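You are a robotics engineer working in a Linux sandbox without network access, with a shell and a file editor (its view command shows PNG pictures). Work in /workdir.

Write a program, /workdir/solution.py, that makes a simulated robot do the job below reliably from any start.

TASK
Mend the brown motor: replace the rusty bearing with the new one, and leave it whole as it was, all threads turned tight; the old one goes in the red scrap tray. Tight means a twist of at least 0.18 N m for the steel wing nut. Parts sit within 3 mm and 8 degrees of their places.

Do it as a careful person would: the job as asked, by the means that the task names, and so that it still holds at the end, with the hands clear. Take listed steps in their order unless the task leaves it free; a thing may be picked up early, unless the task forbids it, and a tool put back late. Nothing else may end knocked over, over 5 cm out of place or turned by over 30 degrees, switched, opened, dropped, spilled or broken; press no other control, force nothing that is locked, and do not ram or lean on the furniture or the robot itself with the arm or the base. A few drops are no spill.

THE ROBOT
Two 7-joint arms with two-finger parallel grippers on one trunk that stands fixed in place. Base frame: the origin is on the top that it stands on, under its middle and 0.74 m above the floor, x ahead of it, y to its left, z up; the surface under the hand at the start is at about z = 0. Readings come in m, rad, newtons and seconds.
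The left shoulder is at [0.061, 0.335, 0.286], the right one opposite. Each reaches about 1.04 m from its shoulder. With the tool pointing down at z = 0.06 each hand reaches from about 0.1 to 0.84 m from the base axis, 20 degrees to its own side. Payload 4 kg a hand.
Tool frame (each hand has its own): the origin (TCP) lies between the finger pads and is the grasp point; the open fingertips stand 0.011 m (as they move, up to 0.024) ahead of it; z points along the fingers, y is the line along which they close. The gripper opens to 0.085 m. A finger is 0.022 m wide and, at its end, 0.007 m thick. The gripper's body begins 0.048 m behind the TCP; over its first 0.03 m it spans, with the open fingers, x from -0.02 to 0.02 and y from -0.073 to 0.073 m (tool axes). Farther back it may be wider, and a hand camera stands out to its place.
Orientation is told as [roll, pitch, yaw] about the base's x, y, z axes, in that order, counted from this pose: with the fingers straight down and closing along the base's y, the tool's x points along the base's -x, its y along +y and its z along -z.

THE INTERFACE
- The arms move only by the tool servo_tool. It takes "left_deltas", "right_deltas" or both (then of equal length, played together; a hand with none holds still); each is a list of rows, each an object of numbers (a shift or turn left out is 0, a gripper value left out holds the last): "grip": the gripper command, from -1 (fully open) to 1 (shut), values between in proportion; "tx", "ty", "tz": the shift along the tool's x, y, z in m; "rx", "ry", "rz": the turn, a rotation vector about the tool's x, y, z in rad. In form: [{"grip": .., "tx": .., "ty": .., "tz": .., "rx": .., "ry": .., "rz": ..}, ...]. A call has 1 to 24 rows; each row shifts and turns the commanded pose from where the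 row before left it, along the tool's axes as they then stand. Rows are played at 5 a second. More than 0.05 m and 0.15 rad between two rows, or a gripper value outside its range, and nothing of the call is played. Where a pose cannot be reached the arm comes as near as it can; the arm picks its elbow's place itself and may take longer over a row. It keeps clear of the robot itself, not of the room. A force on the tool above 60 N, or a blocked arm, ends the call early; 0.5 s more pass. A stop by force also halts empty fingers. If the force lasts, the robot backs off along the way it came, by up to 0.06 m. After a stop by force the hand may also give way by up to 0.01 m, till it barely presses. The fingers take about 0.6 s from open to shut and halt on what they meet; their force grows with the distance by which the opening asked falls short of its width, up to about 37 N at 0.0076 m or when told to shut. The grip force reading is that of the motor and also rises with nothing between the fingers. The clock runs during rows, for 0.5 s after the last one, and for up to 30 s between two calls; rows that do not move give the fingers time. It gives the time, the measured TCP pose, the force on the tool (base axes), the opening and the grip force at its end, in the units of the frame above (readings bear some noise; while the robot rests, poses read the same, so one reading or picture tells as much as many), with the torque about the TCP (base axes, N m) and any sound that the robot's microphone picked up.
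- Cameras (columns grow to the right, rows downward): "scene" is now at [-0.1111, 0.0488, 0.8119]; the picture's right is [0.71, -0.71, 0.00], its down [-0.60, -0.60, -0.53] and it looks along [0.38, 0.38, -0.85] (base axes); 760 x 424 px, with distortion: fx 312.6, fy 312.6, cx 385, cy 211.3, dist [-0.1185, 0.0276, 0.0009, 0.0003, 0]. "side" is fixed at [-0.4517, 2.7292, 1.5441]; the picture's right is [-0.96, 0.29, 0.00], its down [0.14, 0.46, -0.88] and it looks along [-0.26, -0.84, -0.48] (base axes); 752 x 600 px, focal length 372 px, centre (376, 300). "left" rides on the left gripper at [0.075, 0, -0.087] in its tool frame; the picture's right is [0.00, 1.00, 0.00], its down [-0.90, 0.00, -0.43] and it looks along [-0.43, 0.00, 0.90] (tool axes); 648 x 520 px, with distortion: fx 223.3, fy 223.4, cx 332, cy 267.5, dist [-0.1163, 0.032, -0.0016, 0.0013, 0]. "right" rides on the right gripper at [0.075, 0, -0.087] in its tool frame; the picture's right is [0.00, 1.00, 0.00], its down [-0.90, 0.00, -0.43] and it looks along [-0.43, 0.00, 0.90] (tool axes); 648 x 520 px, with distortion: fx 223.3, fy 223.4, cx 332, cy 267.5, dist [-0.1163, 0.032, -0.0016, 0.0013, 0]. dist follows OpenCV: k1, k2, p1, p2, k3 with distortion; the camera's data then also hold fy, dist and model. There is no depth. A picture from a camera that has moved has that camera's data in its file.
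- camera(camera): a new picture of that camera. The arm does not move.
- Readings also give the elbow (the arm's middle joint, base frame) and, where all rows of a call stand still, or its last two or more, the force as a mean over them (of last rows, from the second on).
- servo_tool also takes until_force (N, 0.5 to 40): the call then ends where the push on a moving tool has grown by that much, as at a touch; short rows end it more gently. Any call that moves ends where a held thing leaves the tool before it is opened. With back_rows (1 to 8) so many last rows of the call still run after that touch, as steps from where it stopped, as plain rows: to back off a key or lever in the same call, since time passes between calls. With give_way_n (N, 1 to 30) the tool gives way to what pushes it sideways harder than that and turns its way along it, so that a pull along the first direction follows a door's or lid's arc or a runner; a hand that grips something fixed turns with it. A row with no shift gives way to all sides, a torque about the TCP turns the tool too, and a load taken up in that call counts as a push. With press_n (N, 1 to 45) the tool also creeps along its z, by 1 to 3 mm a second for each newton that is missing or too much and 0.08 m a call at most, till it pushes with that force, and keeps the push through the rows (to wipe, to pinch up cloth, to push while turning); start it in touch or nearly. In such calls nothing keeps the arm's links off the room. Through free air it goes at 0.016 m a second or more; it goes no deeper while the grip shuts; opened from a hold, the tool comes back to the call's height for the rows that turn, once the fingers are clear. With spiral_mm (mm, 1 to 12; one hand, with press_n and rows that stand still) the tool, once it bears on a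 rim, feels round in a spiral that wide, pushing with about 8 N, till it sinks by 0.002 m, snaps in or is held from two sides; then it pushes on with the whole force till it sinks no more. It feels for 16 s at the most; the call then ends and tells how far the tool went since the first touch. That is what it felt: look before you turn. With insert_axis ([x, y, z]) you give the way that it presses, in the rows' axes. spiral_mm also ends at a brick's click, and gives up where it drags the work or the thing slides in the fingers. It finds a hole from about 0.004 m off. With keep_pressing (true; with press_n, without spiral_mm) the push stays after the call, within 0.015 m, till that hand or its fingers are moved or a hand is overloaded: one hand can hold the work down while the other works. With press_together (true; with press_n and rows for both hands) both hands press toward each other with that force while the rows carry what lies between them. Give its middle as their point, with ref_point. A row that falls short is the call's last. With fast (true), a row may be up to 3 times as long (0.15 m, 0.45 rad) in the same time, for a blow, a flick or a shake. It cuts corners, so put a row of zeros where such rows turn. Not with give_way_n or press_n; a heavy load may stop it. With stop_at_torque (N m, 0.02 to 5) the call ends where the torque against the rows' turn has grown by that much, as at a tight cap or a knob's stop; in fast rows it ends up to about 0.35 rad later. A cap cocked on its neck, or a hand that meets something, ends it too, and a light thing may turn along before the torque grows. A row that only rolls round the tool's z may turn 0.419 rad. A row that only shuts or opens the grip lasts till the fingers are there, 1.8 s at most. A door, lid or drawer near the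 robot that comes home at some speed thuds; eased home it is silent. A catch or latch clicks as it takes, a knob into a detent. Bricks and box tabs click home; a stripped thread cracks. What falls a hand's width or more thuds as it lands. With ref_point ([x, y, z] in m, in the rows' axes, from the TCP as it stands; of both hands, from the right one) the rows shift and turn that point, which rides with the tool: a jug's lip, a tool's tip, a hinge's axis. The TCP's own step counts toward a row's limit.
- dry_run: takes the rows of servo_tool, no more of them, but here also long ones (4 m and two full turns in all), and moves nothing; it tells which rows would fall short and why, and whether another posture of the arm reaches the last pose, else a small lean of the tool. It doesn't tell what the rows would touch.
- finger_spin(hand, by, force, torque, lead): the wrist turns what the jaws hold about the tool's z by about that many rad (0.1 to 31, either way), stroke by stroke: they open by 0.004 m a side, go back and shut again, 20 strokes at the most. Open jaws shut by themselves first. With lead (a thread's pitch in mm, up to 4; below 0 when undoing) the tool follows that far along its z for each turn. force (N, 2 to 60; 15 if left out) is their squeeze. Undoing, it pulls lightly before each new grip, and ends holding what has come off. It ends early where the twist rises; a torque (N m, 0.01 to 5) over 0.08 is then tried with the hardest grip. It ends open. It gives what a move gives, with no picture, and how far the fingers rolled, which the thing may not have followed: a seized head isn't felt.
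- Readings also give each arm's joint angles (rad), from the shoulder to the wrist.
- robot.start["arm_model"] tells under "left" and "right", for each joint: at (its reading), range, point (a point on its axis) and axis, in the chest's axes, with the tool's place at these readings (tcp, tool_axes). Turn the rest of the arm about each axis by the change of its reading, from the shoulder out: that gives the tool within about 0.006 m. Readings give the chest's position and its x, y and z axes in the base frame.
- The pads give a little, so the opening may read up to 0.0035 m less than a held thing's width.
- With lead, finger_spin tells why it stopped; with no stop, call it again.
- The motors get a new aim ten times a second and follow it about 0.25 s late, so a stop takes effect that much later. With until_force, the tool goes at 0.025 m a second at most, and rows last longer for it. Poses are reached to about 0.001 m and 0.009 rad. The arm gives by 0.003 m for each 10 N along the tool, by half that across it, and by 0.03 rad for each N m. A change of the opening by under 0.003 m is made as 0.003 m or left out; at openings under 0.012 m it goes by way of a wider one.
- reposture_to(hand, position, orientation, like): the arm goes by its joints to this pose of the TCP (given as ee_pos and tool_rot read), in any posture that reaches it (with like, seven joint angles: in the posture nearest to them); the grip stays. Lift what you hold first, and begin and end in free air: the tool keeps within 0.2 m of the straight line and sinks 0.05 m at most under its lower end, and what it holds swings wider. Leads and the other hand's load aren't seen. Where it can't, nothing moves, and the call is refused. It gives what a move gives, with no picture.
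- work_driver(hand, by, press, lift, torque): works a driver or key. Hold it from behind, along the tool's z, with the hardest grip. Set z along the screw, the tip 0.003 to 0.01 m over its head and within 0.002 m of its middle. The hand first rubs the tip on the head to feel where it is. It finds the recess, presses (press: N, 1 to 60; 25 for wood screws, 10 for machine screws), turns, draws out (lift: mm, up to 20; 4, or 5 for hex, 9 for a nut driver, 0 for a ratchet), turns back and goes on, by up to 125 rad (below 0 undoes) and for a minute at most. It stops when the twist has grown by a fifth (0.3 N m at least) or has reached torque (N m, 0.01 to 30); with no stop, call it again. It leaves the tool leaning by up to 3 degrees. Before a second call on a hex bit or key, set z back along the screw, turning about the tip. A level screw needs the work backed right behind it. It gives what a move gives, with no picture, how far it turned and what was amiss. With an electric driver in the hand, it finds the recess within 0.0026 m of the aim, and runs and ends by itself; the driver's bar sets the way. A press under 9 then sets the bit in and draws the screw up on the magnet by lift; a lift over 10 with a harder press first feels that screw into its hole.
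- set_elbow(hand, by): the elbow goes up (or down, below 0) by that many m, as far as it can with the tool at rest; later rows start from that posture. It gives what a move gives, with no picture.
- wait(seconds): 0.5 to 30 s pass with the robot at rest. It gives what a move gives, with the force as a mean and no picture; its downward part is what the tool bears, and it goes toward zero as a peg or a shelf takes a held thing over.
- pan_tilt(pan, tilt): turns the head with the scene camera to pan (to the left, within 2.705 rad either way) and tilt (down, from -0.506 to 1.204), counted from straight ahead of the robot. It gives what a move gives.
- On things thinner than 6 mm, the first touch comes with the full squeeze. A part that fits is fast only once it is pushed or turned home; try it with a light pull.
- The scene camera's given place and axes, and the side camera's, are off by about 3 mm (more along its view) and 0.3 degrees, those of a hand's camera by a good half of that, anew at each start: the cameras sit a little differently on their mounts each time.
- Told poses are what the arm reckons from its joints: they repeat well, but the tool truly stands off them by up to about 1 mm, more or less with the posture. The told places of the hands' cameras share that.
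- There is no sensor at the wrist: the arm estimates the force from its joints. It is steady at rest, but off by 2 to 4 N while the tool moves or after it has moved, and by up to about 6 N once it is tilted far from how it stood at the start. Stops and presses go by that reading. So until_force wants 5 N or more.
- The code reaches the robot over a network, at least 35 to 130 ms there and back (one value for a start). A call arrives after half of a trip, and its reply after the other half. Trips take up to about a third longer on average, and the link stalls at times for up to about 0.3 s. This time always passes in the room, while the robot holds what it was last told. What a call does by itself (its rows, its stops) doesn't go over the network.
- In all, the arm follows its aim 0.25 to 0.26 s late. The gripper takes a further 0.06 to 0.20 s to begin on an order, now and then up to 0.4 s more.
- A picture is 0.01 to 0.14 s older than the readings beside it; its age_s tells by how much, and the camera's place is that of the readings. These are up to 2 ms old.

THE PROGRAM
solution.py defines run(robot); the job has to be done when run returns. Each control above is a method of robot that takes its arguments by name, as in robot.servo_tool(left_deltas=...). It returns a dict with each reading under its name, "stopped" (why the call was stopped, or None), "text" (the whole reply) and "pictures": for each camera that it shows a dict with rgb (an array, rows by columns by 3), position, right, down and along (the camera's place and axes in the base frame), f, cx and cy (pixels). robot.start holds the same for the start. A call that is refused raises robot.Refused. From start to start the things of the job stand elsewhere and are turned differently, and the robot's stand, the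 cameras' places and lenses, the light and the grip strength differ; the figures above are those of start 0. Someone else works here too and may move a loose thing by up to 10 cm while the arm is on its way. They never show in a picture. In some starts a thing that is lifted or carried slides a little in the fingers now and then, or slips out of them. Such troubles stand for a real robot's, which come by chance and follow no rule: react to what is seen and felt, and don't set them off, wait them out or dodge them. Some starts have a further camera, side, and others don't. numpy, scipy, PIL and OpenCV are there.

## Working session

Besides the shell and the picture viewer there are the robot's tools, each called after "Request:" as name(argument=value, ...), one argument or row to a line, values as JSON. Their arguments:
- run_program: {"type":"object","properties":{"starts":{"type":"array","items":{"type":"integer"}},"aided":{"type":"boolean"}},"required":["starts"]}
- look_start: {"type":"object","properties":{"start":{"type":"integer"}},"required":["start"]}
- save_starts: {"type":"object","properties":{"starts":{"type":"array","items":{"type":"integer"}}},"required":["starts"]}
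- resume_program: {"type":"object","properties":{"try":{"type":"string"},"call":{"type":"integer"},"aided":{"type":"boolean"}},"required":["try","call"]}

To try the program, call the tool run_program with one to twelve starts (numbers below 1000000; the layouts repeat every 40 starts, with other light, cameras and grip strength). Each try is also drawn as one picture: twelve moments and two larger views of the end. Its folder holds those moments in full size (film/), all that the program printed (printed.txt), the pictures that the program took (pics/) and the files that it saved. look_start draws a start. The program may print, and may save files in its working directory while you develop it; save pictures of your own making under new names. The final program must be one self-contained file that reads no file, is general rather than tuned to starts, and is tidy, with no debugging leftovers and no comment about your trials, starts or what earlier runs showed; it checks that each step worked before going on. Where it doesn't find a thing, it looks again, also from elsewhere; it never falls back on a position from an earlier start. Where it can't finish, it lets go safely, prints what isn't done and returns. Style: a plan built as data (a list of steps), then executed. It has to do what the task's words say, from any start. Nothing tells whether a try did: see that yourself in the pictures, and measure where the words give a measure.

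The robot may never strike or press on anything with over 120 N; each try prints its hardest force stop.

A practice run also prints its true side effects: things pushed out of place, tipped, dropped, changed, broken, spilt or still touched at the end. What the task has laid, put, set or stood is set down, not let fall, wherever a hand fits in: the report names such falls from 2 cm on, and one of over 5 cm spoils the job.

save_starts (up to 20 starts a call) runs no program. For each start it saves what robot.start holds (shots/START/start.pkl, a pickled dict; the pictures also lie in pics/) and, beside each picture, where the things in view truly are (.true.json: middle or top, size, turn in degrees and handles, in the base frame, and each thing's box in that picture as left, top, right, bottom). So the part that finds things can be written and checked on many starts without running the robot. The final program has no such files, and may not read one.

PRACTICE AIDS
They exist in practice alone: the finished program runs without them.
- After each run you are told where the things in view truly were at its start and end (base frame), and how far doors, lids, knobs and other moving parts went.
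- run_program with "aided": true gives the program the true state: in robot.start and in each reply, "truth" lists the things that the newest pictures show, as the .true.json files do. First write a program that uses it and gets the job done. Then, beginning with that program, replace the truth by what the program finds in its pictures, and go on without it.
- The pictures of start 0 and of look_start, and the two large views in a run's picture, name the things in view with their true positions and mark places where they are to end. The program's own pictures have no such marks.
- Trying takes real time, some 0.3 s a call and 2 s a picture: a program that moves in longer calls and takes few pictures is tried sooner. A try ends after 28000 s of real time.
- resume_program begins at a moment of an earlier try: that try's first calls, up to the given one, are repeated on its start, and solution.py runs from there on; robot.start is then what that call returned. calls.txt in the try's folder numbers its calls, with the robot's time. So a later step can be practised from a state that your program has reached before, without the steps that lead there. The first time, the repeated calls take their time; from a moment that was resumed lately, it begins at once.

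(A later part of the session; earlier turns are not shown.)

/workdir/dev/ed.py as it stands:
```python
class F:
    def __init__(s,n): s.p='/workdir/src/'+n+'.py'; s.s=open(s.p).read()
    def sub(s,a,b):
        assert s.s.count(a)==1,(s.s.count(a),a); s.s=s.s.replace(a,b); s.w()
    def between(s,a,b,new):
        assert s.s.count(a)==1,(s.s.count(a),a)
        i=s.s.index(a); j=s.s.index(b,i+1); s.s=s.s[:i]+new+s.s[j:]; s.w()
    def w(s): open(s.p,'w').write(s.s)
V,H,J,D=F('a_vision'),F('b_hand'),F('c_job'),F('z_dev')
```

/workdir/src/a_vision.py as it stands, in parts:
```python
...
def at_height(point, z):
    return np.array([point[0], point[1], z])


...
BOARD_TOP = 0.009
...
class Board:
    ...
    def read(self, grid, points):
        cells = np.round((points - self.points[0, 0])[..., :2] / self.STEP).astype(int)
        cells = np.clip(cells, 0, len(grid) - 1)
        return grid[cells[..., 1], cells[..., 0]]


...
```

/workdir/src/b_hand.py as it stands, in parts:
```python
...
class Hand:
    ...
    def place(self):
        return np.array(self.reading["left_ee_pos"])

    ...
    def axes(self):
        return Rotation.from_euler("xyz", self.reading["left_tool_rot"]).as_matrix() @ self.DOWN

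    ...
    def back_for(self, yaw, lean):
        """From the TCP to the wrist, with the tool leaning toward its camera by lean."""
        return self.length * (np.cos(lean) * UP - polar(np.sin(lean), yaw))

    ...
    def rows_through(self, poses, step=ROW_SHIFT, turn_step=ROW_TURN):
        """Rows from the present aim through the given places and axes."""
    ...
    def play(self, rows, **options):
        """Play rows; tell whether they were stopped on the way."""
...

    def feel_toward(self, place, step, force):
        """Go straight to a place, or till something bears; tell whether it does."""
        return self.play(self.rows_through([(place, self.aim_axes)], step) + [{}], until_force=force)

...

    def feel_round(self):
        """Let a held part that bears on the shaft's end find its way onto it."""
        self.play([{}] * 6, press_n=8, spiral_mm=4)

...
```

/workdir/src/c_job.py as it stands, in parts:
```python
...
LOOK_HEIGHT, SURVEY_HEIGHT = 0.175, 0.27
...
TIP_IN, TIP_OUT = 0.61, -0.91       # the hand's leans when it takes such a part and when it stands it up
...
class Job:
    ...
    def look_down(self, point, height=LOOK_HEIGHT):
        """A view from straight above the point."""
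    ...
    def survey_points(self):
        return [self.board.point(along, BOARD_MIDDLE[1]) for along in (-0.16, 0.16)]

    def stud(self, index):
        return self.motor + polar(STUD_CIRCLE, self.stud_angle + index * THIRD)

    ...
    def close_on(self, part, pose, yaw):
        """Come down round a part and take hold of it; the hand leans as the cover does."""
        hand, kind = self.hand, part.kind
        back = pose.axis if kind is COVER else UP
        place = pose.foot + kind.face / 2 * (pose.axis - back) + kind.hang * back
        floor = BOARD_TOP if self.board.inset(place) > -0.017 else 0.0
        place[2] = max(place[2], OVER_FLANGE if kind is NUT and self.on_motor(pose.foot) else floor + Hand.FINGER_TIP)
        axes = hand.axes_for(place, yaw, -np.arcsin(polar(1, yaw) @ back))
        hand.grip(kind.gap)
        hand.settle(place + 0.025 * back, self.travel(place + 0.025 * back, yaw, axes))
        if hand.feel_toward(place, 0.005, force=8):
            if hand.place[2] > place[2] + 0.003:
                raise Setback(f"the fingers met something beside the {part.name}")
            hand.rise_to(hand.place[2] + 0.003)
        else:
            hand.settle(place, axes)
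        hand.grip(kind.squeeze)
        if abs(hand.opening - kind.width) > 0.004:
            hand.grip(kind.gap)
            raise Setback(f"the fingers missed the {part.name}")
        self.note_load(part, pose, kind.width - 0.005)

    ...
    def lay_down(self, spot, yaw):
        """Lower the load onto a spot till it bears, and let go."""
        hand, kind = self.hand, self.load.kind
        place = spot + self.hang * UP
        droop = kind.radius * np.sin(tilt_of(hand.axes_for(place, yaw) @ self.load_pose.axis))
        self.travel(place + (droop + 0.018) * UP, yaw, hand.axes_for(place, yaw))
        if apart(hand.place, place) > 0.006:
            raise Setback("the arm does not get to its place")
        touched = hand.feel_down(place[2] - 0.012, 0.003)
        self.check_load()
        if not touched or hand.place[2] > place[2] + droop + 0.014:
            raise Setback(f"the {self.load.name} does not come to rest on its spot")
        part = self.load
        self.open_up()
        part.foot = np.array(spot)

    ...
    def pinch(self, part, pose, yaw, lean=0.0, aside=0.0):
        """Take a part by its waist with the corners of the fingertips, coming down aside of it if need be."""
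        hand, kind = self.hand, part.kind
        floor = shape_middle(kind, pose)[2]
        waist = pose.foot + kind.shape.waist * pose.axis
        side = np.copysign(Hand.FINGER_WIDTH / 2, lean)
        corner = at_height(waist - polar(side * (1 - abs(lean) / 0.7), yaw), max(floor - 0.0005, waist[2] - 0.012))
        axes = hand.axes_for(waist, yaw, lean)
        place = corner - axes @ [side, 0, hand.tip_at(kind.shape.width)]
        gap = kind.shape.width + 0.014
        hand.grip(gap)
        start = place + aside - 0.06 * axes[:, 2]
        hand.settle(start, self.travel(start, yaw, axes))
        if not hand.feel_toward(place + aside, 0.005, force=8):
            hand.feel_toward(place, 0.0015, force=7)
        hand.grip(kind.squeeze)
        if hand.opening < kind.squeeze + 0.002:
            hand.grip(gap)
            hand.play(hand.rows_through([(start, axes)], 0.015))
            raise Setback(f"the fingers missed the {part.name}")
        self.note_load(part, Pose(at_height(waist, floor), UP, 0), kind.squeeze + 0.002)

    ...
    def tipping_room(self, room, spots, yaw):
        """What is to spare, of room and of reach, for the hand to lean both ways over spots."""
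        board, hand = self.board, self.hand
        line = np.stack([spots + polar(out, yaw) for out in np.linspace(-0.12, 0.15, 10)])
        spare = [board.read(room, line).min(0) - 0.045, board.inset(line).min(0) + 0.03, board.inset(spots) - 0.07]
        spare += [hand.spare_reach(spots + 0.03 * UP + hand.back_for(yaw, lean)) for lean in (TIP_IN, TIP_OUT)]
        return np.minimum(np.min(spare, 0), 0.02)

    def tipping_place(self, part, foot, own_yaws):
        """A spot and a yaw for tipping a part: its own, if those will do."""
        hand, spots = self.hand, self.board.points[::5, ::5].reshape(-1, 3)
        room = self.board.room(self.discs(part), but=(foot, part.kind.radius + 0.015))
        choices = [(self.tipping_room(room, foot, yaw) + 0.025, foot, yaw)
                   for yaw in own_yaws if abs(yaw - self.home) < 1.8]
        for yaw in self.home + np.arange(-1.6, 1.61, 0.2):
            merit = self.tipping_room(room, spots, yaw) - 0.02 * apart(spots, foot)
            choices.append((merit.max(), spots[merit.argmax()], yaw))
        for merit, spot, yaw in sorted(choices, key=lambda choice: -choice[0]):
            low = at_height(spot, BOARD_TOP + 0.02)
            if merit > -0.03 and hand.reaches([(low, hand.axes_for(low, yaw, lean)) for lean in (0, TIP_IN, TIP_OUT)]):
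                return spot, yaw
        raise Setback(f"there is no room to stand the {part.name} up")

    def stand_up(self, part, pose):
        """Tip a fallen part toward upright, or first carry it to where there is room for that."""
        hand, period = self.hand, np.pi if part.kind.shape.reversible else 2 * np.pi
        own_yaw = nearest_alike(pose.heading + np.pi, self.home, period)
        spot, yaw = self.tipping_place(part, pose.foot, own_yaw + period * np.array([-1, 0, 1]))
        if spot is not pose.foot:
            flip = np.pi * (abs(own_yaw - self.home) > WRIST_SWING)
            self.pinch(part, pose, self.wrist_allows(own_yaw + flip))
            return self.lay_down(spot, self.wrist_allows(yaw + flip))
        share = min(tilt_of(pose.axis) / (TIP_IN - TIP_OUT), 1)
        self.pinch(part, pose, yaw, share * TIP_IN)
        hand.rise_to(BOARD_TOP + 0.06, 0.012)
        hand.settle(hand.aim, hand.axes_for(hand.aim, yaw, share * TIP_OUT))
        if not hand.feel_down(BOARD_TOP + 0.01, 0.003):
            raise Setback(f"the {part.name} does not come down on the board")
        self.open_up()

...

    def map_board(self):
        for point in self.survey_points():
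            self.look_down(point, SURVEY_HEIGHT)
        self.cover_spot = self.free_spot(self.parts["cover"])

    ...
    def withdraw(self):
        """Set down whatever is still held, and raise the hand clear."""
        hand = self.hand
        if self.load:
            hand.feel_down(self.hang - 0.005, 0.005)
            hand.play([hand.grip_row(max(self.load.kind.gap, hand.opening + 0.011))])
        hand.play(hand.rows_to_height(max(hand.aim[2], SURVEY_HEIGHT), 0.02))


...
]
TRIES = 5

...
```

View /workdir/v/a.png

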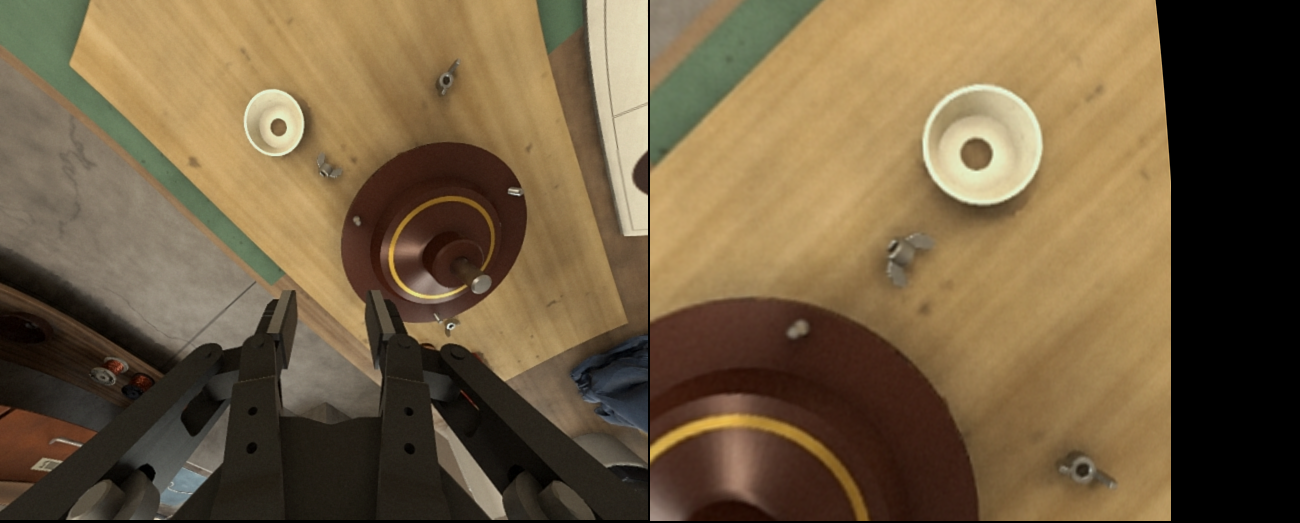

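```bash
cd /workdir && cat > /tmp/e.py <<'E'
exec(open('/workdir/dev/ed.py').read())
H.between('''    def feel_toward(self''','''    def feel_round''','''    def feel_toward(self, place, step, force, within=np.inf):
        """Go straight to a place, or till something bears; tell whether it does.

        The force is only an estimate: a touch that is not within some way of the place has to come twice.
        """
        for _ in range(6):
            before = self.place
            touched = self.play(self.rows_through([(place, self.aim_axes)], step) + [{}], until_force=force)
            if not touched or np.linalg.norm(place - self.place) < within or np.linalg.norm(before - self.place) < 0.002:
                break
        return touched

    def feel_down(self, z, step, force=6, within=np.inf):
        return self.feel_toward(at_height(self.aim, z), step, force, within)

''')
J.sub('''hand.feel_toward(place, 0.005, force=8):
            if hand.place[2]''','''hand.feel_toward(place, 0.004, force=8, within=0.003):
            if hand.place[2]''')
J.sub('''hand.feel_down(place[2] - 0.012, 0.003)''','''hand.feel_down(place[2] - 0.012, 0.002, within=droop + 0.017)''')
J.sub('''        if not hand.feel_toward(place + aside, 0.005, force=8):
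            hand.feel_toward(place, 0.0015, force=7)
''','''        hand.feel_toward(place + aside - 0.008 * axes[:, 2], 0.005, force=8, within=0)
        if not hand.feel_toward(place + aside, 0.002, force=8, within=0.002):
            hand.feel_toward(place, 0.0015, force=7)
''')
J.sub('''hand.feel_down(BOARD_TOP + 0.01, 0.003):''','''hand.feel_down(BOARD_TOP + 0.01, 0.002, within=0):''')
J.sub('''        hand, spots = self.hand, self.board.points[::5, ::5].reshape(-1, 3)
''','''        hand, spots = self.hand, self.board.points[::5, ::5].reshape(-1, 3)
        self.look_over_board()
''')
J.sub('''hand.back_for(yaw, lean)) for lean in (TIP_IN, TIP_OUT)]''','''hand.back_for(yaw, lean)) - 0.02 for lean in (TIP_IN, TIP_OUT)]''')
J.sub('''    def map_board(self):
        for point in self.survey_points():
            self.look_down(point, SURVEY_HEIGHT)
''','''    def map_board(self):
        self.look_over_board()
''')
J.sub('''    def stud(self, index):''','''    def look_over_board(self):
        for point in self.survey_points():
            self.look_down(point, SURVEY_HEIGHT)

    def stud(self, index):''')
J.sub('TRIES = 5','TRIES = 8')
J.sub('''            hand.feel_down(self.hang - 0.005, 0.005)''','''            hand.feel_down(self.hang - 0.005, 0.003, within=0)''')
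E
python3 /tmp/e.py; grep -n "feel_down\|feel_toward" src/c_job.py; for r in runs/024_start*; do echo $r $(grep -c unwind $r/log.txt) $(grep -o 'J[-0-9.,]*' $r/log.txt | tr -d J | awk -F, 'NF==4{if($1<a)a=$1; if($1>b)b=$1; if($2<c||c=="")c=$2; if($4<d)d=$4; if($4>e)e=$4} END{print "j1",a,b,"j2min",c,"j7",d,e}'); awk '/^STEP/{s=$0} / 1[35]r /{ split($0,a,"F"); split(a[2],b,"[, ]"); if (b[3]+0>=5) print "   ",substr(s,6,30),substr($0,1,80)}' $r/log.txt | head -3; done
```

```text
355:        if hand.feel_toward(place, 0.004, force=8, within=0.003):
400:        touched = hand.feel_down(place[2] - 0.012, 0.002, within=droop + 0.017)
449:        hand.feel_toward(place + aside - 0.008 * axes[:, 2], 0.005, force=8, within=0)
450:        if not hand.feel_toward(place + aside, 0.002, force=8, within=0.002):
451:            hand.feel_toward(place, 0.0015, force=7)
509:        if not hand.feel_down(BOARD_TOP + 0.01, 0.002, within=0):
619:                if hand.place[2] > height + self.hang + 0.001 and hand.feel_down(height + self.hang, step):
738:            hand.feel_down(NUT.seat + THREAD_LENGTH - 0.004 + self.hang, 0.0015, force=5)
797:            hand.feel_down(self.hang - 0.005, 0.003, within=0)
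runs/024_start15 6 j1 -1.4 1.3 j2min -0.4 j7 -2.0 2.8
runs/024_start28 1 j1 -1.4 0.3 j2min -0.4 j7 -1.8 1.9
runs/024_start32 2 j1 -1.3 0.6 j2min -0.4 j7 -2.0 2.7
runs/024_start35 1 j1 -1.3 0.5 j2min -0.4 j7 -2.1 2.8
runs/024_start36 1 j1 -1.3 0.4 j2min -0.3 j7 -2.1 2.8
    take the second wing nut off a   #128 271s 15r  [435.9 567.5 78.5] r0,3,-3.103 F-4,-3,5 M0.05 o12.0 J-1.1,0.8,-
runs/024_start37 1 j1 -1.3 0.7 j2min -0.4 j7 -2.0 2.4
runs/024_start38 1 j1 -1.5 0.4 j2min -0.4 j7 -2.0 2.5
runs/024_start39 1 j1 -1.3 1.4 j2min -0.4 j7 -2.0 2.7
```

```bash
cd /workdir && ls && wc -l src/*.py && grep -n -B3 -A3 unwind runs/024_start15/log.txt | cut -c1-220 | head -80
```

```text
all.txt
body.py
brief.sh
build.sh
dev
lg.sh
lib0.py
mont.py
ops.sh
pics
runs
sec.sh
shots
solution.py
src
src_bak4
src_bak5
src_bak6
start0
tr.py
v
  477 src/a_vision.py
  203 src/b_hand.py
  854 src/c_job.py
  102 src/z_dev.py
 1636 total
37- =threefold_angle v7 . [448.6 520.6 59.0] -> (1.3150 1.1036)
38-  #28 40s 8r  [272.4 409.2 269.9] r2,2,2.985 F-0,-0,-1 M0.01 o85.3 J-0.5,-0.1,-0.1,0.6  
39-  #30 PIC v8
40: >unwind -3.3010
41-  #31 42s 3r  [271.8 409.2 329.8] r0,3,2.985 F-0,0,-1 M-0.09 o85.3 J-0.5,-0.2,-0.1,0.6  
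42-  #32 45s 0r hand=left positi=[0.4833611472810505, 0.4827261692189881, 0.33] orient=[0.0, 0.0, -3.3009999999999997] like=[0.0, 0.5, 0.0, 1.3, 0.0, 1.4, 0.0] [483.7 483.1 329.7] r2,-2,2.979 F-2,-2,-1 M-0.02 o85.3 J-0.4
43-  #33 47s 8r  [497.6 634.8 271.2] r-2,2,2.985 F-2,-1,-2 M-0.18 o85.3 J-0.6,0.6,-0.1,0.7  
--
269-  #208 465s 1r  [598.2 496.2 101.3] r3,0,2.984 F1,-0,-0 M-0.11 o24.1 J-0.5,0.8,-0.5,0.2  
270-  #209 468s 13r  [272.9 409.0 270.5] r3,-2,2.983 F2,-0,-1 M0.06 o24.1 J-1.0,-0.2,-0.5,0.7  
271-  #211 PIC v20
272: >unwind -3.3010
273-  #212 470s 3r  [272.5 409.2 331.2] r2,-2,2.984 F1,-0,0 M-0.15 o24.1 J-1.0,-0.2,-0.5,0.7  
274-  #213 473s 0r hand=left positi=[0.4835106808648151, 0.4822952031753934, 0.33] orient=[0.0, 0.0, -3.3009999999999997] like=[0.0, 0.5, 0.0, 1.3, 0.0, 1.4, 0.0] [483.8 481.6 329.7] r2,0,2.979 F1,1,-1 M0.02 o24.1 J-0.4,
275-  #214 475s 8r  [497.0 635.8 270.5] r0,2,2.985 F2,-2,-1 M-0.07 o24.1 J-0.6,0.6,-0.0,0.8  
--
318-  #242 PIC v26
319- =find_tray v26 [348.9 397.5 358.5] 0.3000 -> [289.2 365.8 13.0]
320- >locate rusty bearing
321: >unwind -3.3010
322-  #243 519s 3r  [272.9 407.4 330.6] r-3,5,2.985 F-1,-1,-3 M-0.02 o70.4 J-0.5,-0.2,-0.1,0.5  
323-  #244 522s 0r hand=left positi=[0.48468807787434237, 0.47885133661743884, 0.33] orient=[0.0, 0.0, -3.3009999999999997] like=[0.0, 0.5, 0.0, 1.3, 0.0, 1.4, 0.0] [485.4 478.7 329.7] r2,-4,2.976 F-0,0,1 M0.03 o70.4 J-0
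324-  #245 524s 11r  [374.1 531.5 175.6] r-4,7,2.986 F1,-2,-0 M-0.09 o70.4 J-0.6,0.3,-0.1,0.7  
--
351-  #264 553s 10r  [215.1 375.8 199.8] r-5,2,2.984 F1,0,0 M-0.05 o49.6 J-0.4,-0.2,-0.1,0.5  
352-  #266 PIC v30
353- =find_tray v30 [291.6 365.4 289.2] 0.3000 -> None
354: >unwind -3.3010
355-  #267 556s 6r  [213.9 376.2 330.5] r-7,6,2.986 F1,-2,-1 M-0.04 o49.6 J-0.5,-0.4,-0.1,0.5  
356-  #268 558s 0r hand=left positi=[0.4933092152508695, 0.4501823886139833, 0.33] orient=[0.0, 0.0, -3.3009999999999997] like=[0.0, 0.5, 0.0, 1.3, 0.0, 1.4, 0.0] [493.8 449.3 329.8] r-5,0,2.976 F-0,-1,-1 M-0.14 o49.6 J-
357-  #269 561s 10r  [271.6 407.7 271.1] r4,-2,2.985 F0,-1,-1 M0.09 o49.6 J-0.4,-0.1,-0.1,0.5  
--
360- =best_match (v31) . 0.0110 [289.9 364.9 13.0] 0.0400 0.0010 -> P([296.9 366.9 13.0] t0.0@0 s0.33 h0)
361-STEP fit the new bearing at call 271 cpu 27
362- >locate new bearing
363: >unwind -3.3010
364-  #272 563s 3r  [271.7 408.2 330.4] r2,0,2.985 F0,-0,-1 M0.00 o49.6 J-0.4,-0.2,-0.1,0.5  
365-  #273 566s 0r hand=left positi=[0.4839546904767244, 0.48100713843906384, 0.33] orient=[0.0, 0.0, -3.3009999999999997] like=[0.0, 0.5, 0.0, 1.3, 0.0, 1.4, 0.0] [483.6 480.8 329.4] r-4,-2,2.978 F-1,0,0 M0.12 o49.6 J-0
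366-  #274 568s 10r  [272.7 407.5 270.2] r3,0,2.986 F1,-1,-1 M0.03 o49.6 J-0.5,-0.1,-0.1,0.5  
367-  #276 PIC v32
368- =best_match (v32) . 0.0110 [349.7 397.9 359.7] 0.2200 0.0010 {0.0484, 0.126, 0.0648, 0.068, 0.009} -> P([442.7 460.9 48.4] t0.0@0 s0.33 h0)
369: >unwind -3.3010
370-  #277 572s 3r  [272.4 407.8 331.1] r2,1,2.986 F0,-0,-1 M-0.09 o49.6 J-0.5,-0.2,-0.1,0.5  
371-  #278 574s 0r hand=left positi=[0.4843440962230523, 0.47986693229817, 0.33] orient=[0.0, 0.0, -3.3009999999999997] like=[0.0, 0.5, 0.0, 1.3, 0.0, 1.4, 0.0] [484.5 479.3 329.5] r-2,-3,2.978 F0,-1,0 M-0.01 o49.6 J-0.4
372-  #279 577s 11r  [369.0 472.1 175.7] r0,5,2.984 F1,-2,-0 M0.04 o49.6 J-0.5,0.3,-0.1,0.6  
```

```bash
cd /workdir && cat src/b_hand.py
```

```text
# ------------------------------------------------------------------ the arm


class Setback(Exception):
    """A step did not go as it should. It may be begun anew."""


class Hand:
    """The left hand, fingers down, and its camera."""

    FULL_OPENING = 0.085
    FINGER_TIP = 0.024                      # ahead of the TCP, at the most
    FINGER_WIDTH, FINGER_LINK = 0.022, 0.057
    CAMERA_OUT = 0.075                      # along the tool's x
    ROW_SHIFT, ROW_TURN, ROW_ROLL = 0.045, 0.14, 0.41
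    WRIST_REACH = (0.262, 0.712)            # from the shoulder
    EASY_POSTURE = [0.0, 0.5, 0.0, 1.3, 0.0, 1.4, 0.0]
    DOWN = np.diag([-1.0, 1.0, -1.0])
    ROW_KEYS = ("tx", "ty", "tz", "rx", "ry", "rz")
    # How finely the arm follows its aim: sideways, in height, in tilt and in yaw.
    GRAIN = ((slice(0, 2), 0.0008), (slice(2, 3), 0.0008), (slice(3, 5), 0.009), (slice(5, 6), 0.0065))

    def __init__(self, robot):
        self.robot, self.reading = robot, robot.start
        model = robot.start["arm_model"]["left"]
        self.shoulder = np.add(robot.start["chest position"], model["point"][1])
        self.length = np.linalg.norm(np.subtract(model["point"][5], model["tcp"]))
        self.easy_yaw = self.reading["left_tool_rot"][2] + self.wrist
        self.mount, self.gains = np.zeros(6), np.ones(3)
        self.aim, self.aim_axes = self.place, self.axes

    @property
    def place(self):
        return np.array(self.reading["left_ee_pos"])

    @property
    def axes(self):
        return Rotation.from_euler("xyz", self.reading["left_tool_rot"]).as_matrix() @ self.DOWN

    @property
    def wrist(self):
        return self.reading["left_joint angles"][6]

    @property
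    def yaw(self):
        return nearest_alike(self.reading["left_tool_rot"][2], self.easy_yaw - self.wrist, 2 * np.pi)

    @property
    def middle_yaw(self):
        """The yaw with the wrist in the middle of its range, as the arm now stands."""
        return self.yaw + self.wrist

    @property
    def wound_up(self):
        """Whether the shoulder has gone over to the side on which it runs out of travel."""
        swivel, pitch = self.reading["left_joint angles"][:2]
        return pitch < -0.1 or abs(swivel) > 2.7

    @property
    def opening(self):
        return self.reading["left_opening"]

    @property
    def outline(self):
        """Radii about the tool's axis, and how far under the TCP the hand comes within each."""
        jaw = self.opening / 2
        return [(jaw + 0.016, self.FINGER_TIP), (jaw + 0.04, 0.0), (0.075, -0.045), (0.1, -0.065)]

    @property
    def twist(self):
        """The torque against a clockwise turn."""
        return self.reading["left_moment"][2]

    def back_for(self, yaw, lean):
        """From the TCP to the wrist, with the tool leaning toward its camera by lean."""
        return self.length * (np.cos(lean) * UP - polar(np.sin(lean), yaw))

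    def spare_reach(self, wrists):
        reach = np.linalg.norm(wrists - self.shoulder, axis=-1)
        return np.minimum(reach - self.WRIST_REACH[0], self.WRIST_REACH[1] - reach)

    def axes_for(self, place, yaw, lean=0.0):
        """The tool's axes, swung to or from the shoulder by the least with which the arm gets there."""
        angles = sorted(np.arange(-100, 101) * 0.005, key=abs)
        swings = Rotation.from_rotvec(np.outer(angles, np.cross(UP, way(self.shoulder, place))))
        reached = self.spare_reach(place + swings.apply(self.back_for(yaw, lean))) > 0
        return (swings[reached.argmax()] * Rotation.from_euler("yz", [-lean, yaw])).as_matrix() @ self.DOWN

    def tip_at(self, opening):
        """How far the fingertips stand ahead of the TCP."""
        return self.FINGER_TIP - self.FINGER_LINK + np.sqrt(self.FINGER_LINK ** 2 - (opening / 2 - 0.0055) ** 2)

    def rows_through(self, poses, step=ROW_SHIFT, turn_step=ROW_TURN):
        """Rows from the present aim through the given places and axes."""
        place, axes, rows = self.aim, self.aim_axes, []
        for goal, goal_axes in poses:
            turn = Rotation.from_matrix(axes.T @ goal_axes).as_rotvec()
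            count = 1 + int(max(np.linalg.norm(goal - place) / step, np.linalg.norm(turn) / turn_step))
            for _ in range(count):
                values = np.r_[axes.T @ (goal - place), turn] / count
                rows.append(dict(zip(self.ROW_KEYS, values.tolist())))
                axes = axes @ Rotation.from_rotvec(turn / count).as_matrix()
            place = goal
        return rows

    def reaches(self, poses):
        """Whether the arm can go through the poses without meeting its limits or the robot."""
        rows = self.rows_through(poses, np.inf, np.inf)
        return "would fall short:" not in self.robot.dry_run(left_deltas=rows)["text"]

    def roll_rows(self, turn, step=ROW_ROLL):
        """Rows that add this turn to the yaw."""
        count = 1 + int(abs(turn) / step)
        return [{"rz": float(-turn / count)}] * count

    def grip_row(self, opening):
        return {"grip": 1 - 2 * opening / self.FULL_OPENING}

    def follow(self, rows):
        """Carry the aim along rows just played; where the tool is further off than its grain, trust the tool."""
        for row in rows:
            values = np.array([row.get(key, 0.0) for key in self.ROW_KEYS])
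            self.aim = self.aim + self.aim_axes @ values[:3]
            self.aim_axes = self.aim_axes @ Rotation.from_rotvec(values[3:]).as_matrix()
        lead = np.r_[self.aim - self.place, Rotation.from_matrix(self.aim_axes @ self.axes.T).as_rotvec()]
        for group, grain in self.GRAIN:
            size = np.linalg.norm(lead[group])
            if size > grain:
                lead[group] *= 0.0 if size > 3 * grain else 0.5 * grain / size
        self.aim, self.aim_axes = self.place + lead[:3], Rotation.from_rotvec(lead[3:]).as_matrix() @ self.axes

    def play(self, rows, **options):
        """Play rows; tell whether they were stopped on the way."""
        for first in range(0, len(rows), 24):
            self.reading = self.robot.servo_tool(left_deltas=rows[first:first + 24], **options)
            self.follow(rows[first:first + 24])
            if self.reading["stopped"]:
                return True
        return False

    def go(self, rows):
        """Play rows that nothing should stop."""
        if self.play(rows):
            raise Setback(self.reading["stopped"])

    def settle(self, place, axes):
        """Take out what is left of the way to a pose."""
        for _ in range(4):
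            there = np.allclose(self.aim, place, atol=1e-4) and np.allclose(self.aim_axes, axes, atol=1e-3)
            if there or np.linalg.norm(self.reading["left_ft_force"]) > 10:
                break
            self.go(self.rows_through([(place, axes)]) + [{}])
        if np.linalg.norm(place - self.place) > 0.003:
            raise Setback("the arm does not get to its place")

    def unwind(self, yaw):
        """Go back to an easy posture, high in free air."""
        height = 0.33
        self.play(self.rows_to_height(max(height, self.aim[2]), 0.025))
        place = at_height(self.shoulder + 0.45 * way(self.shoulder, self.place), height)
        self.reading = self.robot.reposture_to(hand="left", position=place.tolist(),
                                               orientation=[0.0, 0.0, float(yaw)], like=self.EASY_POSTURE)
        self.aim, self.aim_axes = self.place, self.axes

    def turn_to(self, yaw):
        self.go(self.roll_rows(yaw - self.yaw) + [{}])

    def rows_to_height(self, z, step):
        return self.rows_through([(at_height(self.aim, z), self.aim_axes)], step)

    def rise_to(self, z, step=ROW_SHIFT):
        if z > self.aim[2] + 0.001:
            self.go(self.rows_to_height(z, step))

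    def feel_toward(self, place, step, force, within=np.inf):
        """Go straight to a place, or till something bears; tell whether it does.

        The force is only an estimate: a touch that is not within some way of the place has to come twice.
        """
        for _ in range(6):
            before = self.place
            touched = self.play(self.rows_through([(place, self.aim_axes)], step) + [{}], until_force=force)
            if not touched or np.linalg.norm(place - self.place) < within or np.linalg.norm(before - self.place) < 0.002:
                break
        return touched

    def feel_down(self, z, step, force=6, within=np.inf):
        return self.feel_toward(at_height(self.aim, z), step, force, within)

    def feel_round(self):
        """Let a held part that bears on the shaft's end find its way onto it."""
        self.play([{}] * 6, press_n=8, spiral_mm=4)

    def grip(self, opening):
        self.go([self.grip_row(opening)])

    def wait(self, seconds):
        self.reading = self.robot.wait(seconds=seconds)

    def view(self):
        self.wait(0.5)
        return View(self.robot.camera(camera="left")["pictures"]["left"], self.mount, self.gains)
```

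```bash
cd /workdir && sed -n 1,380p src/c_job.py
```

```text
# ------------------------------------------------------------------ the job

LOOK_HEIGHT, SURVEY_HEIGHT = 0.175, 0.27
LEVEL = 0.07                # a part that leans less than this can go onto the shaft
FALLEN = 1.0                # a part that leans more than this lies on its side
TIP_IN, TIP_OUT = 0.61, -0.91       # the hand's leans when it takes such a part and when it stands it up
OVER_FLANGE = NUT.seat + Hand.FINGER_TIP + 0.003    # the lowest that the TCP goes round a stud
WRIST_SWING = 2.7           # either way from the middle of its range
TIGHT_TWIST = 0.45          # over twice what is asked for, as the reading is rough


@dataclass
class Part:
    name: str
    kind: Kind
    foot: np.ndarray = None     # where it was last seen or felt
    tilt: float = 0.0           # by which it leans there
    turn: float = 0.0           # by which the hand has turned it; while it is held, less the hand's yaw


class Job:
    def __init__(self, robot):
        self.hand = Hand(robot)
        self.parts = {name: Part(name, kind) for name, kind in PARTS.items()}
        self.home = self.hand.easy_yaw      # the yaw with the wrist in the middle of its range
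        self.motor = self.board = self.tray = self.stud_angle = self.cover_spot = None
        self.load = None                    # the part in the hand
        self.load_pose = None               # its foot and axis in the tool frame
        self.least_opening = None           # under which the fingers have lost it
        self.drift = np.zeros(3)            # by which the last stroke on a nut drew the hand aside

    # ---- moving

    @property
    def hang(self):
        """How far the lowest point of hand and load lies under the TCP."""
        return self.load_pose.foot[2] if self.load else Hand.FINGER_TIP

    def wrist_allows(self, yaw):
        """The nearest to a yaw that the wrist can turn."""
        return np.clip(nearest_alike(yaw, self.home, 2 * np.pi), self.home - WRIST_SWING, self.home + WRIST_SWING)

    def on_motor(self, foot):
        return apart(foot, self.motor) < MOTOR_RADIUS and foot[2] > BOARD_TOP + 0.025

    def by_flange(self, part, foot):
        """Whether a part lies under the motor's flange, or too near it for upright fingers."""
        return (part.kind is not COVER and not self.on_motor(foot)
                and apart(foot, self.motor) < MOTOR_RADIUS + max(part.kind.radius, 0.018))

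    def clear_heights(self, path):
        """The TCP heights at which hand and load pass over everything along a path."""
        if self.motor is None:
            return path[:, 2]
        things = [Part("motor", MOTOR, self.motor)] + [
            part for part in self.parts.values() if part is not self.load and part.foot is not None]
        moving = self.hand.outline + ([(self.load.kind.radius, self.hang)] if self.load else [])
        heights = np.full(len(path), TRAY_RIM + self.hang)
        for thing in things:
            for (radius, top), (reach, hang) in product(thing.kind.outline, moving):
                near = apart(path, thing.foot) < radius + reach + 0.006
                near = np.convolve(near, np.ones(3))[1:-1] > 0
                heights[near] = np.maximum(heights[near], thing.foot[2] + top + radius * np.sin(thing.tilt) + hang)
        return np.maximum(path[:, 2], heights + 0.011)

    def travel(self, goal, yaw, axes=None):
        """Rise clear, turn, pass over what is in the way, and come down to the goal."""
        hand = self.hand
        if hand.wound_up:
            hand.unwind(self.home)
        spacing = 0.02 if self.load else 0.035
        path = np.linspace(hand.aim, goal, 2 + int(apart(hand.place, goal) / spacing))
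        path[:, 2] = self.clear_heights(path)
        hand.rise_to(path[0, 2], 0.012 if self.load else Hand.ROW_SHIFT)
        self.check_load()
        if abs(yaw - hand.yaw) > 0.4:
            hand.turn_to(yaw)
        axes = hand.axes_for(goal, yaw) if axes is None else axes
        poses = [(point, hand.axes_for(point, yaw)) for point in path[1:]] + [(goal, axes)]
        hand.go(hand.rows_through(poses, 0.025 if self.load else Hand.ROW_SHIFT) + [{}, {}])
        self.check_load()
        return axes

    def check_load(self):
        if self.load:
            self.load.foot = self.hand.place + self.hand.axes @ self.load_pose.foot
            if self.hand.opening < self.least_opening:
                part, self.load = self.load, None
                part.turn += self.hand.yaw
                self.hand.wait(1.5)
                raise Setback(f"the {part.name} slipped out")

    def open_up(self):
        """Let go of the load where it stands, and rise clear of it."""
        self.check_load()
        part, self.load = self.load, None
        part.turn += self.hand.yaw
        self.hand.grip(max(part.kind.gap, self.hand.opening + 0.011))
        self.hand.rise_to(self.hand.place[2] + 0.03, 0.015)

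    # ---- looking

    def look_down(self, point, height=LOOK_HEIGHT):
        """A view from straight above the point."""
        place = at_height(point, height) + polar(Hand.CAMERA_OUT, self.home)
        self.travel(at_height(place, self.clear_heights(place[None])[0]), self.home)
        view = self.hand.view()
        if self.board:
            view.motor = self.motor
            self.board.update(view)
        return view

    def survey_points(self):
        return [self.board.point(along, BOARD_MIDDLE[1]) for along in (-0.16, 0.16)]

    def look_over_board(self):
        for point in self.survey_points():
            self.look_down(point, SURVEY_HEIGHT)

    def stud(self, index):
        return self.motor + polar(STUD_CIRCLE, self.stud_angle + index * THIRD)

    def measure_motor(self, view):
        """The motor stands loose and may have been nudged: find its axis again."""
        cover = self.parts["cover"]
        kind = COVER if cover is not self.load and self.seated(cover) else MOTOR
        rough = best_match([view], kind.bands, kind.face, at_height(self.motor, kind.seat), 0.02, 0.001)
        pose = fit_edges([view], kind.edges, rough, 2)
        if pose.score < 0.3:
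            raise Setback("the motor is not to be seen where it was")
        self.motor = at_height(pose.foot, 0)

    def measure_studs(self, view, bands, height):
        angle, clearness = threefold_angle(view, bands, at_height(self.motor, height))
        if clearness < 0.1:
            raise Setback("the studs are not to be seen")
        self.stud_angle = nearest_alike(angle, self.stud_angle or angle, THIRD)

    def seated(self, part):
        return (apart(part.foot, self.motor) < 0.004) and abs(part.foot[2] - part.kind.seat) < 0.003

    def may_lie(self, part, feet):
        """Where a part can be: on or beside the board, on the motor, or stuck on the shaft's end."""
        off_axis, height = apart(feet, self.motor), feet[..., 2]
        on_top = off_axis < np.where(height > SHAFT_TOP - 0.02, 0.015, MOTOR_RADIUS)
        on_top &= off_axis > (0.06 if part.kind is NUT else -1)
        return np.where(height > BOARD_TOP + 0.02, on_top, off_axis > 0.078) & (self.board.inset(feet) > -0.04)

    def vantage(self, part, foot):
        """Where to look down from: straight above a part, unless the flange may hide it."""
        return foot + 0.1 * way(self.motor, foot) if self.by_flange(part, foot) else foot

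    def likely_spots(self, part, view, span, bands, heights):
        """The places in a view where bands fit, the best first, but for those that other parts take up."""
        taken = [(other.foot, min(other.kind.radius, 0.055)) for other in self.parts.values()
                 if other is not part and other.foot is not None and apart(other.foot, self.motor) > 0.01]

        def allowed(feet):
            return np.all([self.may_lie(part, feet)] + [apart(feet, foot) > radius for foot, radius in taken], 0)

        while bands:
            spot = best_match([view], bands, part.kind.face, view.place, span, 0.001, heights, allowed=allowed)
            if spot.score < 0.6 * CLEAR_BANDS:
                return
            taken.append((spot.foot, part.kind.radius))
            yield spot

    def find_by_rings(self, part, view, span):
        """The pose of a round part that stands about upright; or None."""
        kind = part.kind
        heights = {BOARD_TOP, MOTOR.seat, STUD_TOP, kind.seat, kind.entry - 0.004}
        spots = islice(self.likely_spots(part, view, span, kind.bands, heights), 1 if kind is COVER else 3)
        return next(filter(None, (self.confirm_rings(part, view, spot) for spot in spots)), None)

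    def confirm_rings(self, part, view, pose):
        """A likely pose, measured from two sides; or None if the part is not there."""
        kind = part.kind
        vantage = self.vantage(part, pose.foot)
        views = [view if apart(view.place, vantage) < 0.03 else self.look_down(vantage)]
        views.append(self.look_down(vantage + polar(0.28 * (pose.foot[2] - views[0].place[2]), self.home)))
        step = 0.001 if kind is COVER else 0.0004
        pose = best_match(views, kind.bands, kind.face, pose.foot, 0.025, 2.5 * step,
                          np.arange(0.001, max(kind.seat, STUD_TOP, pose.foot[2]) + 0.01, 0.004))
        middle = pose.foot
        for axes in ([UP] + leaning_axes((0.25, 0.5) if kind in (NEW_BEARING, CANOPY) else (), 8), None):
            pose = best_match(views, kind.bands, kind.face, middle, 0.004, step,
                              middle[2] + np.arange(-0.003, 0.0031, 0.001 if axes is None else 0.003),
                              axes or [pose.axis])
            middle = pose.foot + kind.face * (pose.axis - UP)
        if pose.score < CLEAR_BANDS:
            return None
        if kind.edges:
            pose = fit_edges(views, kind.edges, pose, 5)
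            if pose.score < 0.45:
                return None
        return self.at_rest(part, pose)

    def find_leaning(self, part, view, span):
        """The pose of the cover where it has come to lean on something; or None."""
        pose = match_leaning([view], part.kind, view.place, span)
        if pose.score < CLEAR_BANDS:
            return None
        views = [self.look_down(pose.foot + polar(out, self.home), SURVEY_HEIGHT) for out in (0.04, -0.04)]
        pose = fit_edges(views, part.kind.edges, match_leaning(views, part.kind, pose.foot, 0.04), 5)
        return self.at_rest(part, pose) if pose.score > 0.45 else None

    def shape_in(self, view, part, near, span):
        """A part's pose by its shape, with allowance for what the flange hides of it."""
        pose = fit_shape(view, part.kind, near, span)
        return pose._replace(score=pose.score / 0.7) if self.by_flange(part, pose.foot) else pose

    def shape_guesses(self, part, view, span):
        """The places in a view where a part's shape shows best."""
        kind = part.kind
        blob = (Band(kind.shape.feature, 0, 0.55 * kind.radius, 1),
                Band(kind.shape.feature, 1.15 * kind.radius, 1.4 * kind.radius, -1))
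        # No shape stands out against the inside of the open motor.
        heights = (BOARD_TOP, NUT.seat) if self.seated(self.parts["cover"]) else (BOARD_TOP,)
        guesses = [self.shape_in(view, part, spot.foot, 0.008)
                   for spot in islice(self.likely_spots(part, view, span, blob, heights), 5)]
        guesses = [guess for guess in guesses if guess.score > 0.8 * CLEAR_SHAPE]
        guesses.sort(key=lambda guess: (part.foot is None or apart(guess.foot, part.foot) > 0.015, -guess.score))
        return [shape_middle(kind, guess) for guess in guesses[:2]]

    def find_by_shape(self, part, view, span):
        """The pose of a part that stands or lies in any way; or None."""
        for middle in self.shape_guesses(part, view, span):
            for _ in range(3):
                if not self.on_motor(middle):
                    middle[2] = self.floor_at(middle)
                vantage = self.vantage(part, middle)
                view = view if apart(view.place, vantage) < 0.006 else self.look_down(vantage)
                pose = self.shape_in(view, part, middle, 0.02)
                before, middle = middle, shape_middle(part.kind, pose)
                if pose.score < 0.8 * CLEAR_SHAPE or apart(before, middle) < 0.004:
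                    break
            if pose.score > CLEAR_SHAPE and self.may_lie(part, middle):
                return pose
        return None

    def floor_at(self, point):
        return BOARD_TOP if self.board.inset(point) > -0.003 else 0.0

    def at_rest(self, part, pose):
        """The pose of a part that lies about flat on something whose height is known."""
        on_axis = apart(pose.foot, self.motor) < 0.004
        floor = part.kind.seat if on_axis else BOARD_TOP
        doubt = 0.0025 if part.kind.edges else 0.01
        if abs(pose.foot[2] - floor) < doubt and tilt_of(pose.axis) < (3 if on_axis else 1) * LEVEL:
            return Pose(at_height(pose.foot + part.kind.face * pose.axis, floor), UP, pose.score)
        return pose

    def locate(self, part):
        """Find a part: first where it was last, then all over the board."""
        outlooks = [(self.vantage(part, part.foot), LOOK_HEIGHT, 0.12)] if part.foot is not None else []
        outlooks += [(point, SURVEY_HEIGHT, 0.22) for point in self.survey_points()]
        outlooks += [(self.board.point(along, across), LOOK_HEIGHT, 0.15)
                     for along in (-0.15, 0.0, 0.2) for across in (0.12, -0.12)]
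        find_fallen = self.find_leaning if part.kind is COVER else self.find_by_shape
        for point, height, span in outlooks:
            view = self.look_down(point, height)
            pose = self.find_by_rings(part, view, span) or find_fallen(part, view, span)
            if pose:
                part.foot, part.tilt = pose.foot, tilt_of(pose.axis)
                return pose
        raise Setback(f"the {part.name} is not to be found")

    def locate_tray(self):
        outlooks = [(self.tray, 0.2)] if self.tray is not None else []
        for point, height in outlooks + [(point, SURVEY_HEIGHT) for point in self.survey_points()]:
            view = self.look_down(point, height)
            self.tray = find_tray(view, view.place, 0.3)
            if self.tray is not None:
                return view
        raise Setback("the red tray is not to be found")

    def inspect_load(self):
        """See how the load sits in the fingers; tell whether it is level with the tool."""
        hand, kind = self.hand, self.load.kind
        view = hand.view()
        view.shows_hand = True
        foot, axis = hand.place + hand.axes @ self.load_pose.foot, hand.axes @ self.load_pose.axis
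        rough = best_match([view], kind.bands, kind.face, foot, 0.012, 0.0006,
                           foot[2] + np.arange(-0.012, 0.0061, 0.002), [axis])
        pose = fit_edges([view], kind.edges, rough, 5)
        if pose.score < 0.3:
            return view, False
        self.load_pose = Pose(hand.axes.T @ (pose.foot - hand.place), hand.axes.T @ pose.axis, pose.score)
        return view, tilt_of(-self.load_pose.axis) < LEVEL

    # ---- taking and laying down

    def discs(self, but):
        """Centres and radii of the motor and of the parts other than this one."""
        return [(self.motor, MOTOR_RADIUS + 0.005)] + [
            (part.foot, part.kind.radius) for part in self.parts.values()
            if part is not but and part.foot is not None]

    def free_spot(self, part, reserved=()):
        """A bare place on the board for a part, near where it is and easy to reach."""
        board, kind = self.board, part.kind
        points = board.points
        room = board.room(self.discs(part) + list(reserved))
        margin = 0.004 if kind is COVER else max(0.03, kind.gap / 2 + 0.02 - kind.radius)
        spare = room - kind.radius - margin
        inset = board.inset(points) - (0.7 * kind.radius if kind is COVER else kind.radius + 0.03)
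        reach = apart(points, self.hand.shoulder)
        merit = (np.minimum(spare, 0.02) + 0.4 * np.minimum(inset, 0.03) + 0.15 * np.minimum(inset, 0.09) - 0.1 * apart(points, part.foot)
                 + 5 * np.minimum(spare, 0) + 3 * np.minimum(inset, 0)
                 - 3 * np.maximum(0.31 - reach, 0) - 1.5 * np.maximum(reach - 0.67, 0))
        index = np.unravel_index(merit.argmax(), merit.shape)
        if room[index] < kind.radius or inset[index] < -0.02:
            raise Setback(f"there is no room for the {part.name}")
        return points[index]

    def finger_room(self, part, foot, yaws, gap):
        """For each yaw, how near the open fingers come to a part's neighbours."""
        fingers = np.stack([foot + polar(side * (gap / 2 + out), yaws + np.pi / 2) + polar(along, yaws)
                            for side in (1, -1) for out in (0, 0.012, 0.025) for along in (-0.011, 0, 0.011)])
        if self.on_motor(foot):
            posts = [(self.stud(index), 0.008) for index in range(3)]
            posts.append((self.motor, 0.048 if self.seated(self.parts["cover"]) else 0.013))
            room = np.min([apart(fingers, centre) - radius for centre, radius in posts], 0)
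        else:
            room = self.board.read(self.board.room(self.discs(part), (foot, part.kind.radius + 0.004)), fingers)
        return np.clip(room.min(0), 0, 0.012)

    def roomiest_yaw(self, part, pose, gap):
        """The yaw that keeps the fingers off the neighbours and across a leaning part's slope."""
        yaws = self.home + np.arange(-1.9, 1.91, 0.05)
        slope = np.abs(polar(1, yaws + np.pi / 2) @ pose.axis) * (tilt_of(pose.axis) > LEVEL)
        overhang = np.maximum(-self.board.inset(pose.foot - polar(Hand.CAMERA_OUT, yaws)), 0)
        return yaws[np.argmax(self.finger_room(part, pose.foot, yaws, gap) - 0.1 * slope - 0.03 * overhang
                              - 0.001 * np.abs(yaws - self.home))]

    def grip_yaw(self, part, pose):
        if part.kind is NUT:
            return nearest_alike(pose.heading + np.pi / 2, self.home, np.pi)
        if part.kind is COVER and part.tilt > LEVEL:
            return nearest_alike(angle_of(pose.axis), self.home, np.pi)
        if part.kind is COVER or self.seated(part):
            return self.home
        return self.roomiest_yaw(part, pose, part.kind.gap)

    def close_on(self, part, pose, yaw):
        """Come down round a part and take hold of it; the hand leans as the cover does."""
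        hand, kind = self.hand, part.kind
        back = pose.axis if kind is COVER else UP
        place = pose.foot + kind.face / 2 * (pose.axis - back) + kind.hang * back
        floor = BOARD_TOP if self.board.inset(place) > -0.017 else 0.0
        place[2] = max(place[2], OVER_FLANGE if kind is NUT and self.on_motor(pose.foot) else floor + Hand.FINGER_TIP)
        axes = hand.axes_for(place, yaw, -np.arcsin(polar(1, yaw) @ back))
        hand.grip(kind.gap)
        hand.settle(place + 0.025 * back, self.travel(place + 0.025 * back, yaw, axes))
        if hand.feel_toward(place, 0.004, force=8, within=0.003):
            if hand.place[2] > place[2] + 0.003:
                raise Setback(f"the fingers met something beside the {part.name}")
            hand.rise_to(hand.place[2] + 0.003)
        else:
            hand.settle(place, axes)
        hand.grip(kind.squeeze)
        if abs(hand.opening - kind.width) > 0.004:
            hand.grip(kind.gap)
            raise Setback(f"the fingers missed the {part.name}")
        self.note_load(part, pose, kind.width - 0.005)

    def note_load(self, part, pose, least_opening):
        to_tool = self.hand.axes.T
        self.load, self.least_opening = part, least_opening
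        part.tilt, part.turn = 0.0, part.turn - self.hand.yaw
        self.load_pose = Pose(to_tool @ (pose.foot - self.hand.place) * [1, 0, 1], to_tool @ pose.axis, 0)

    def comes_free(self, pull):
        """Try what the fingers hold with a short pull."""
        hand, height = self.hand, self.hand.place[2]
        hand.go([{"tz": -pull}, {}])
        free = hand.place[2] - height > 0.0025
        if not free:
            hand.go([{"tz": pull}])
        return free
```

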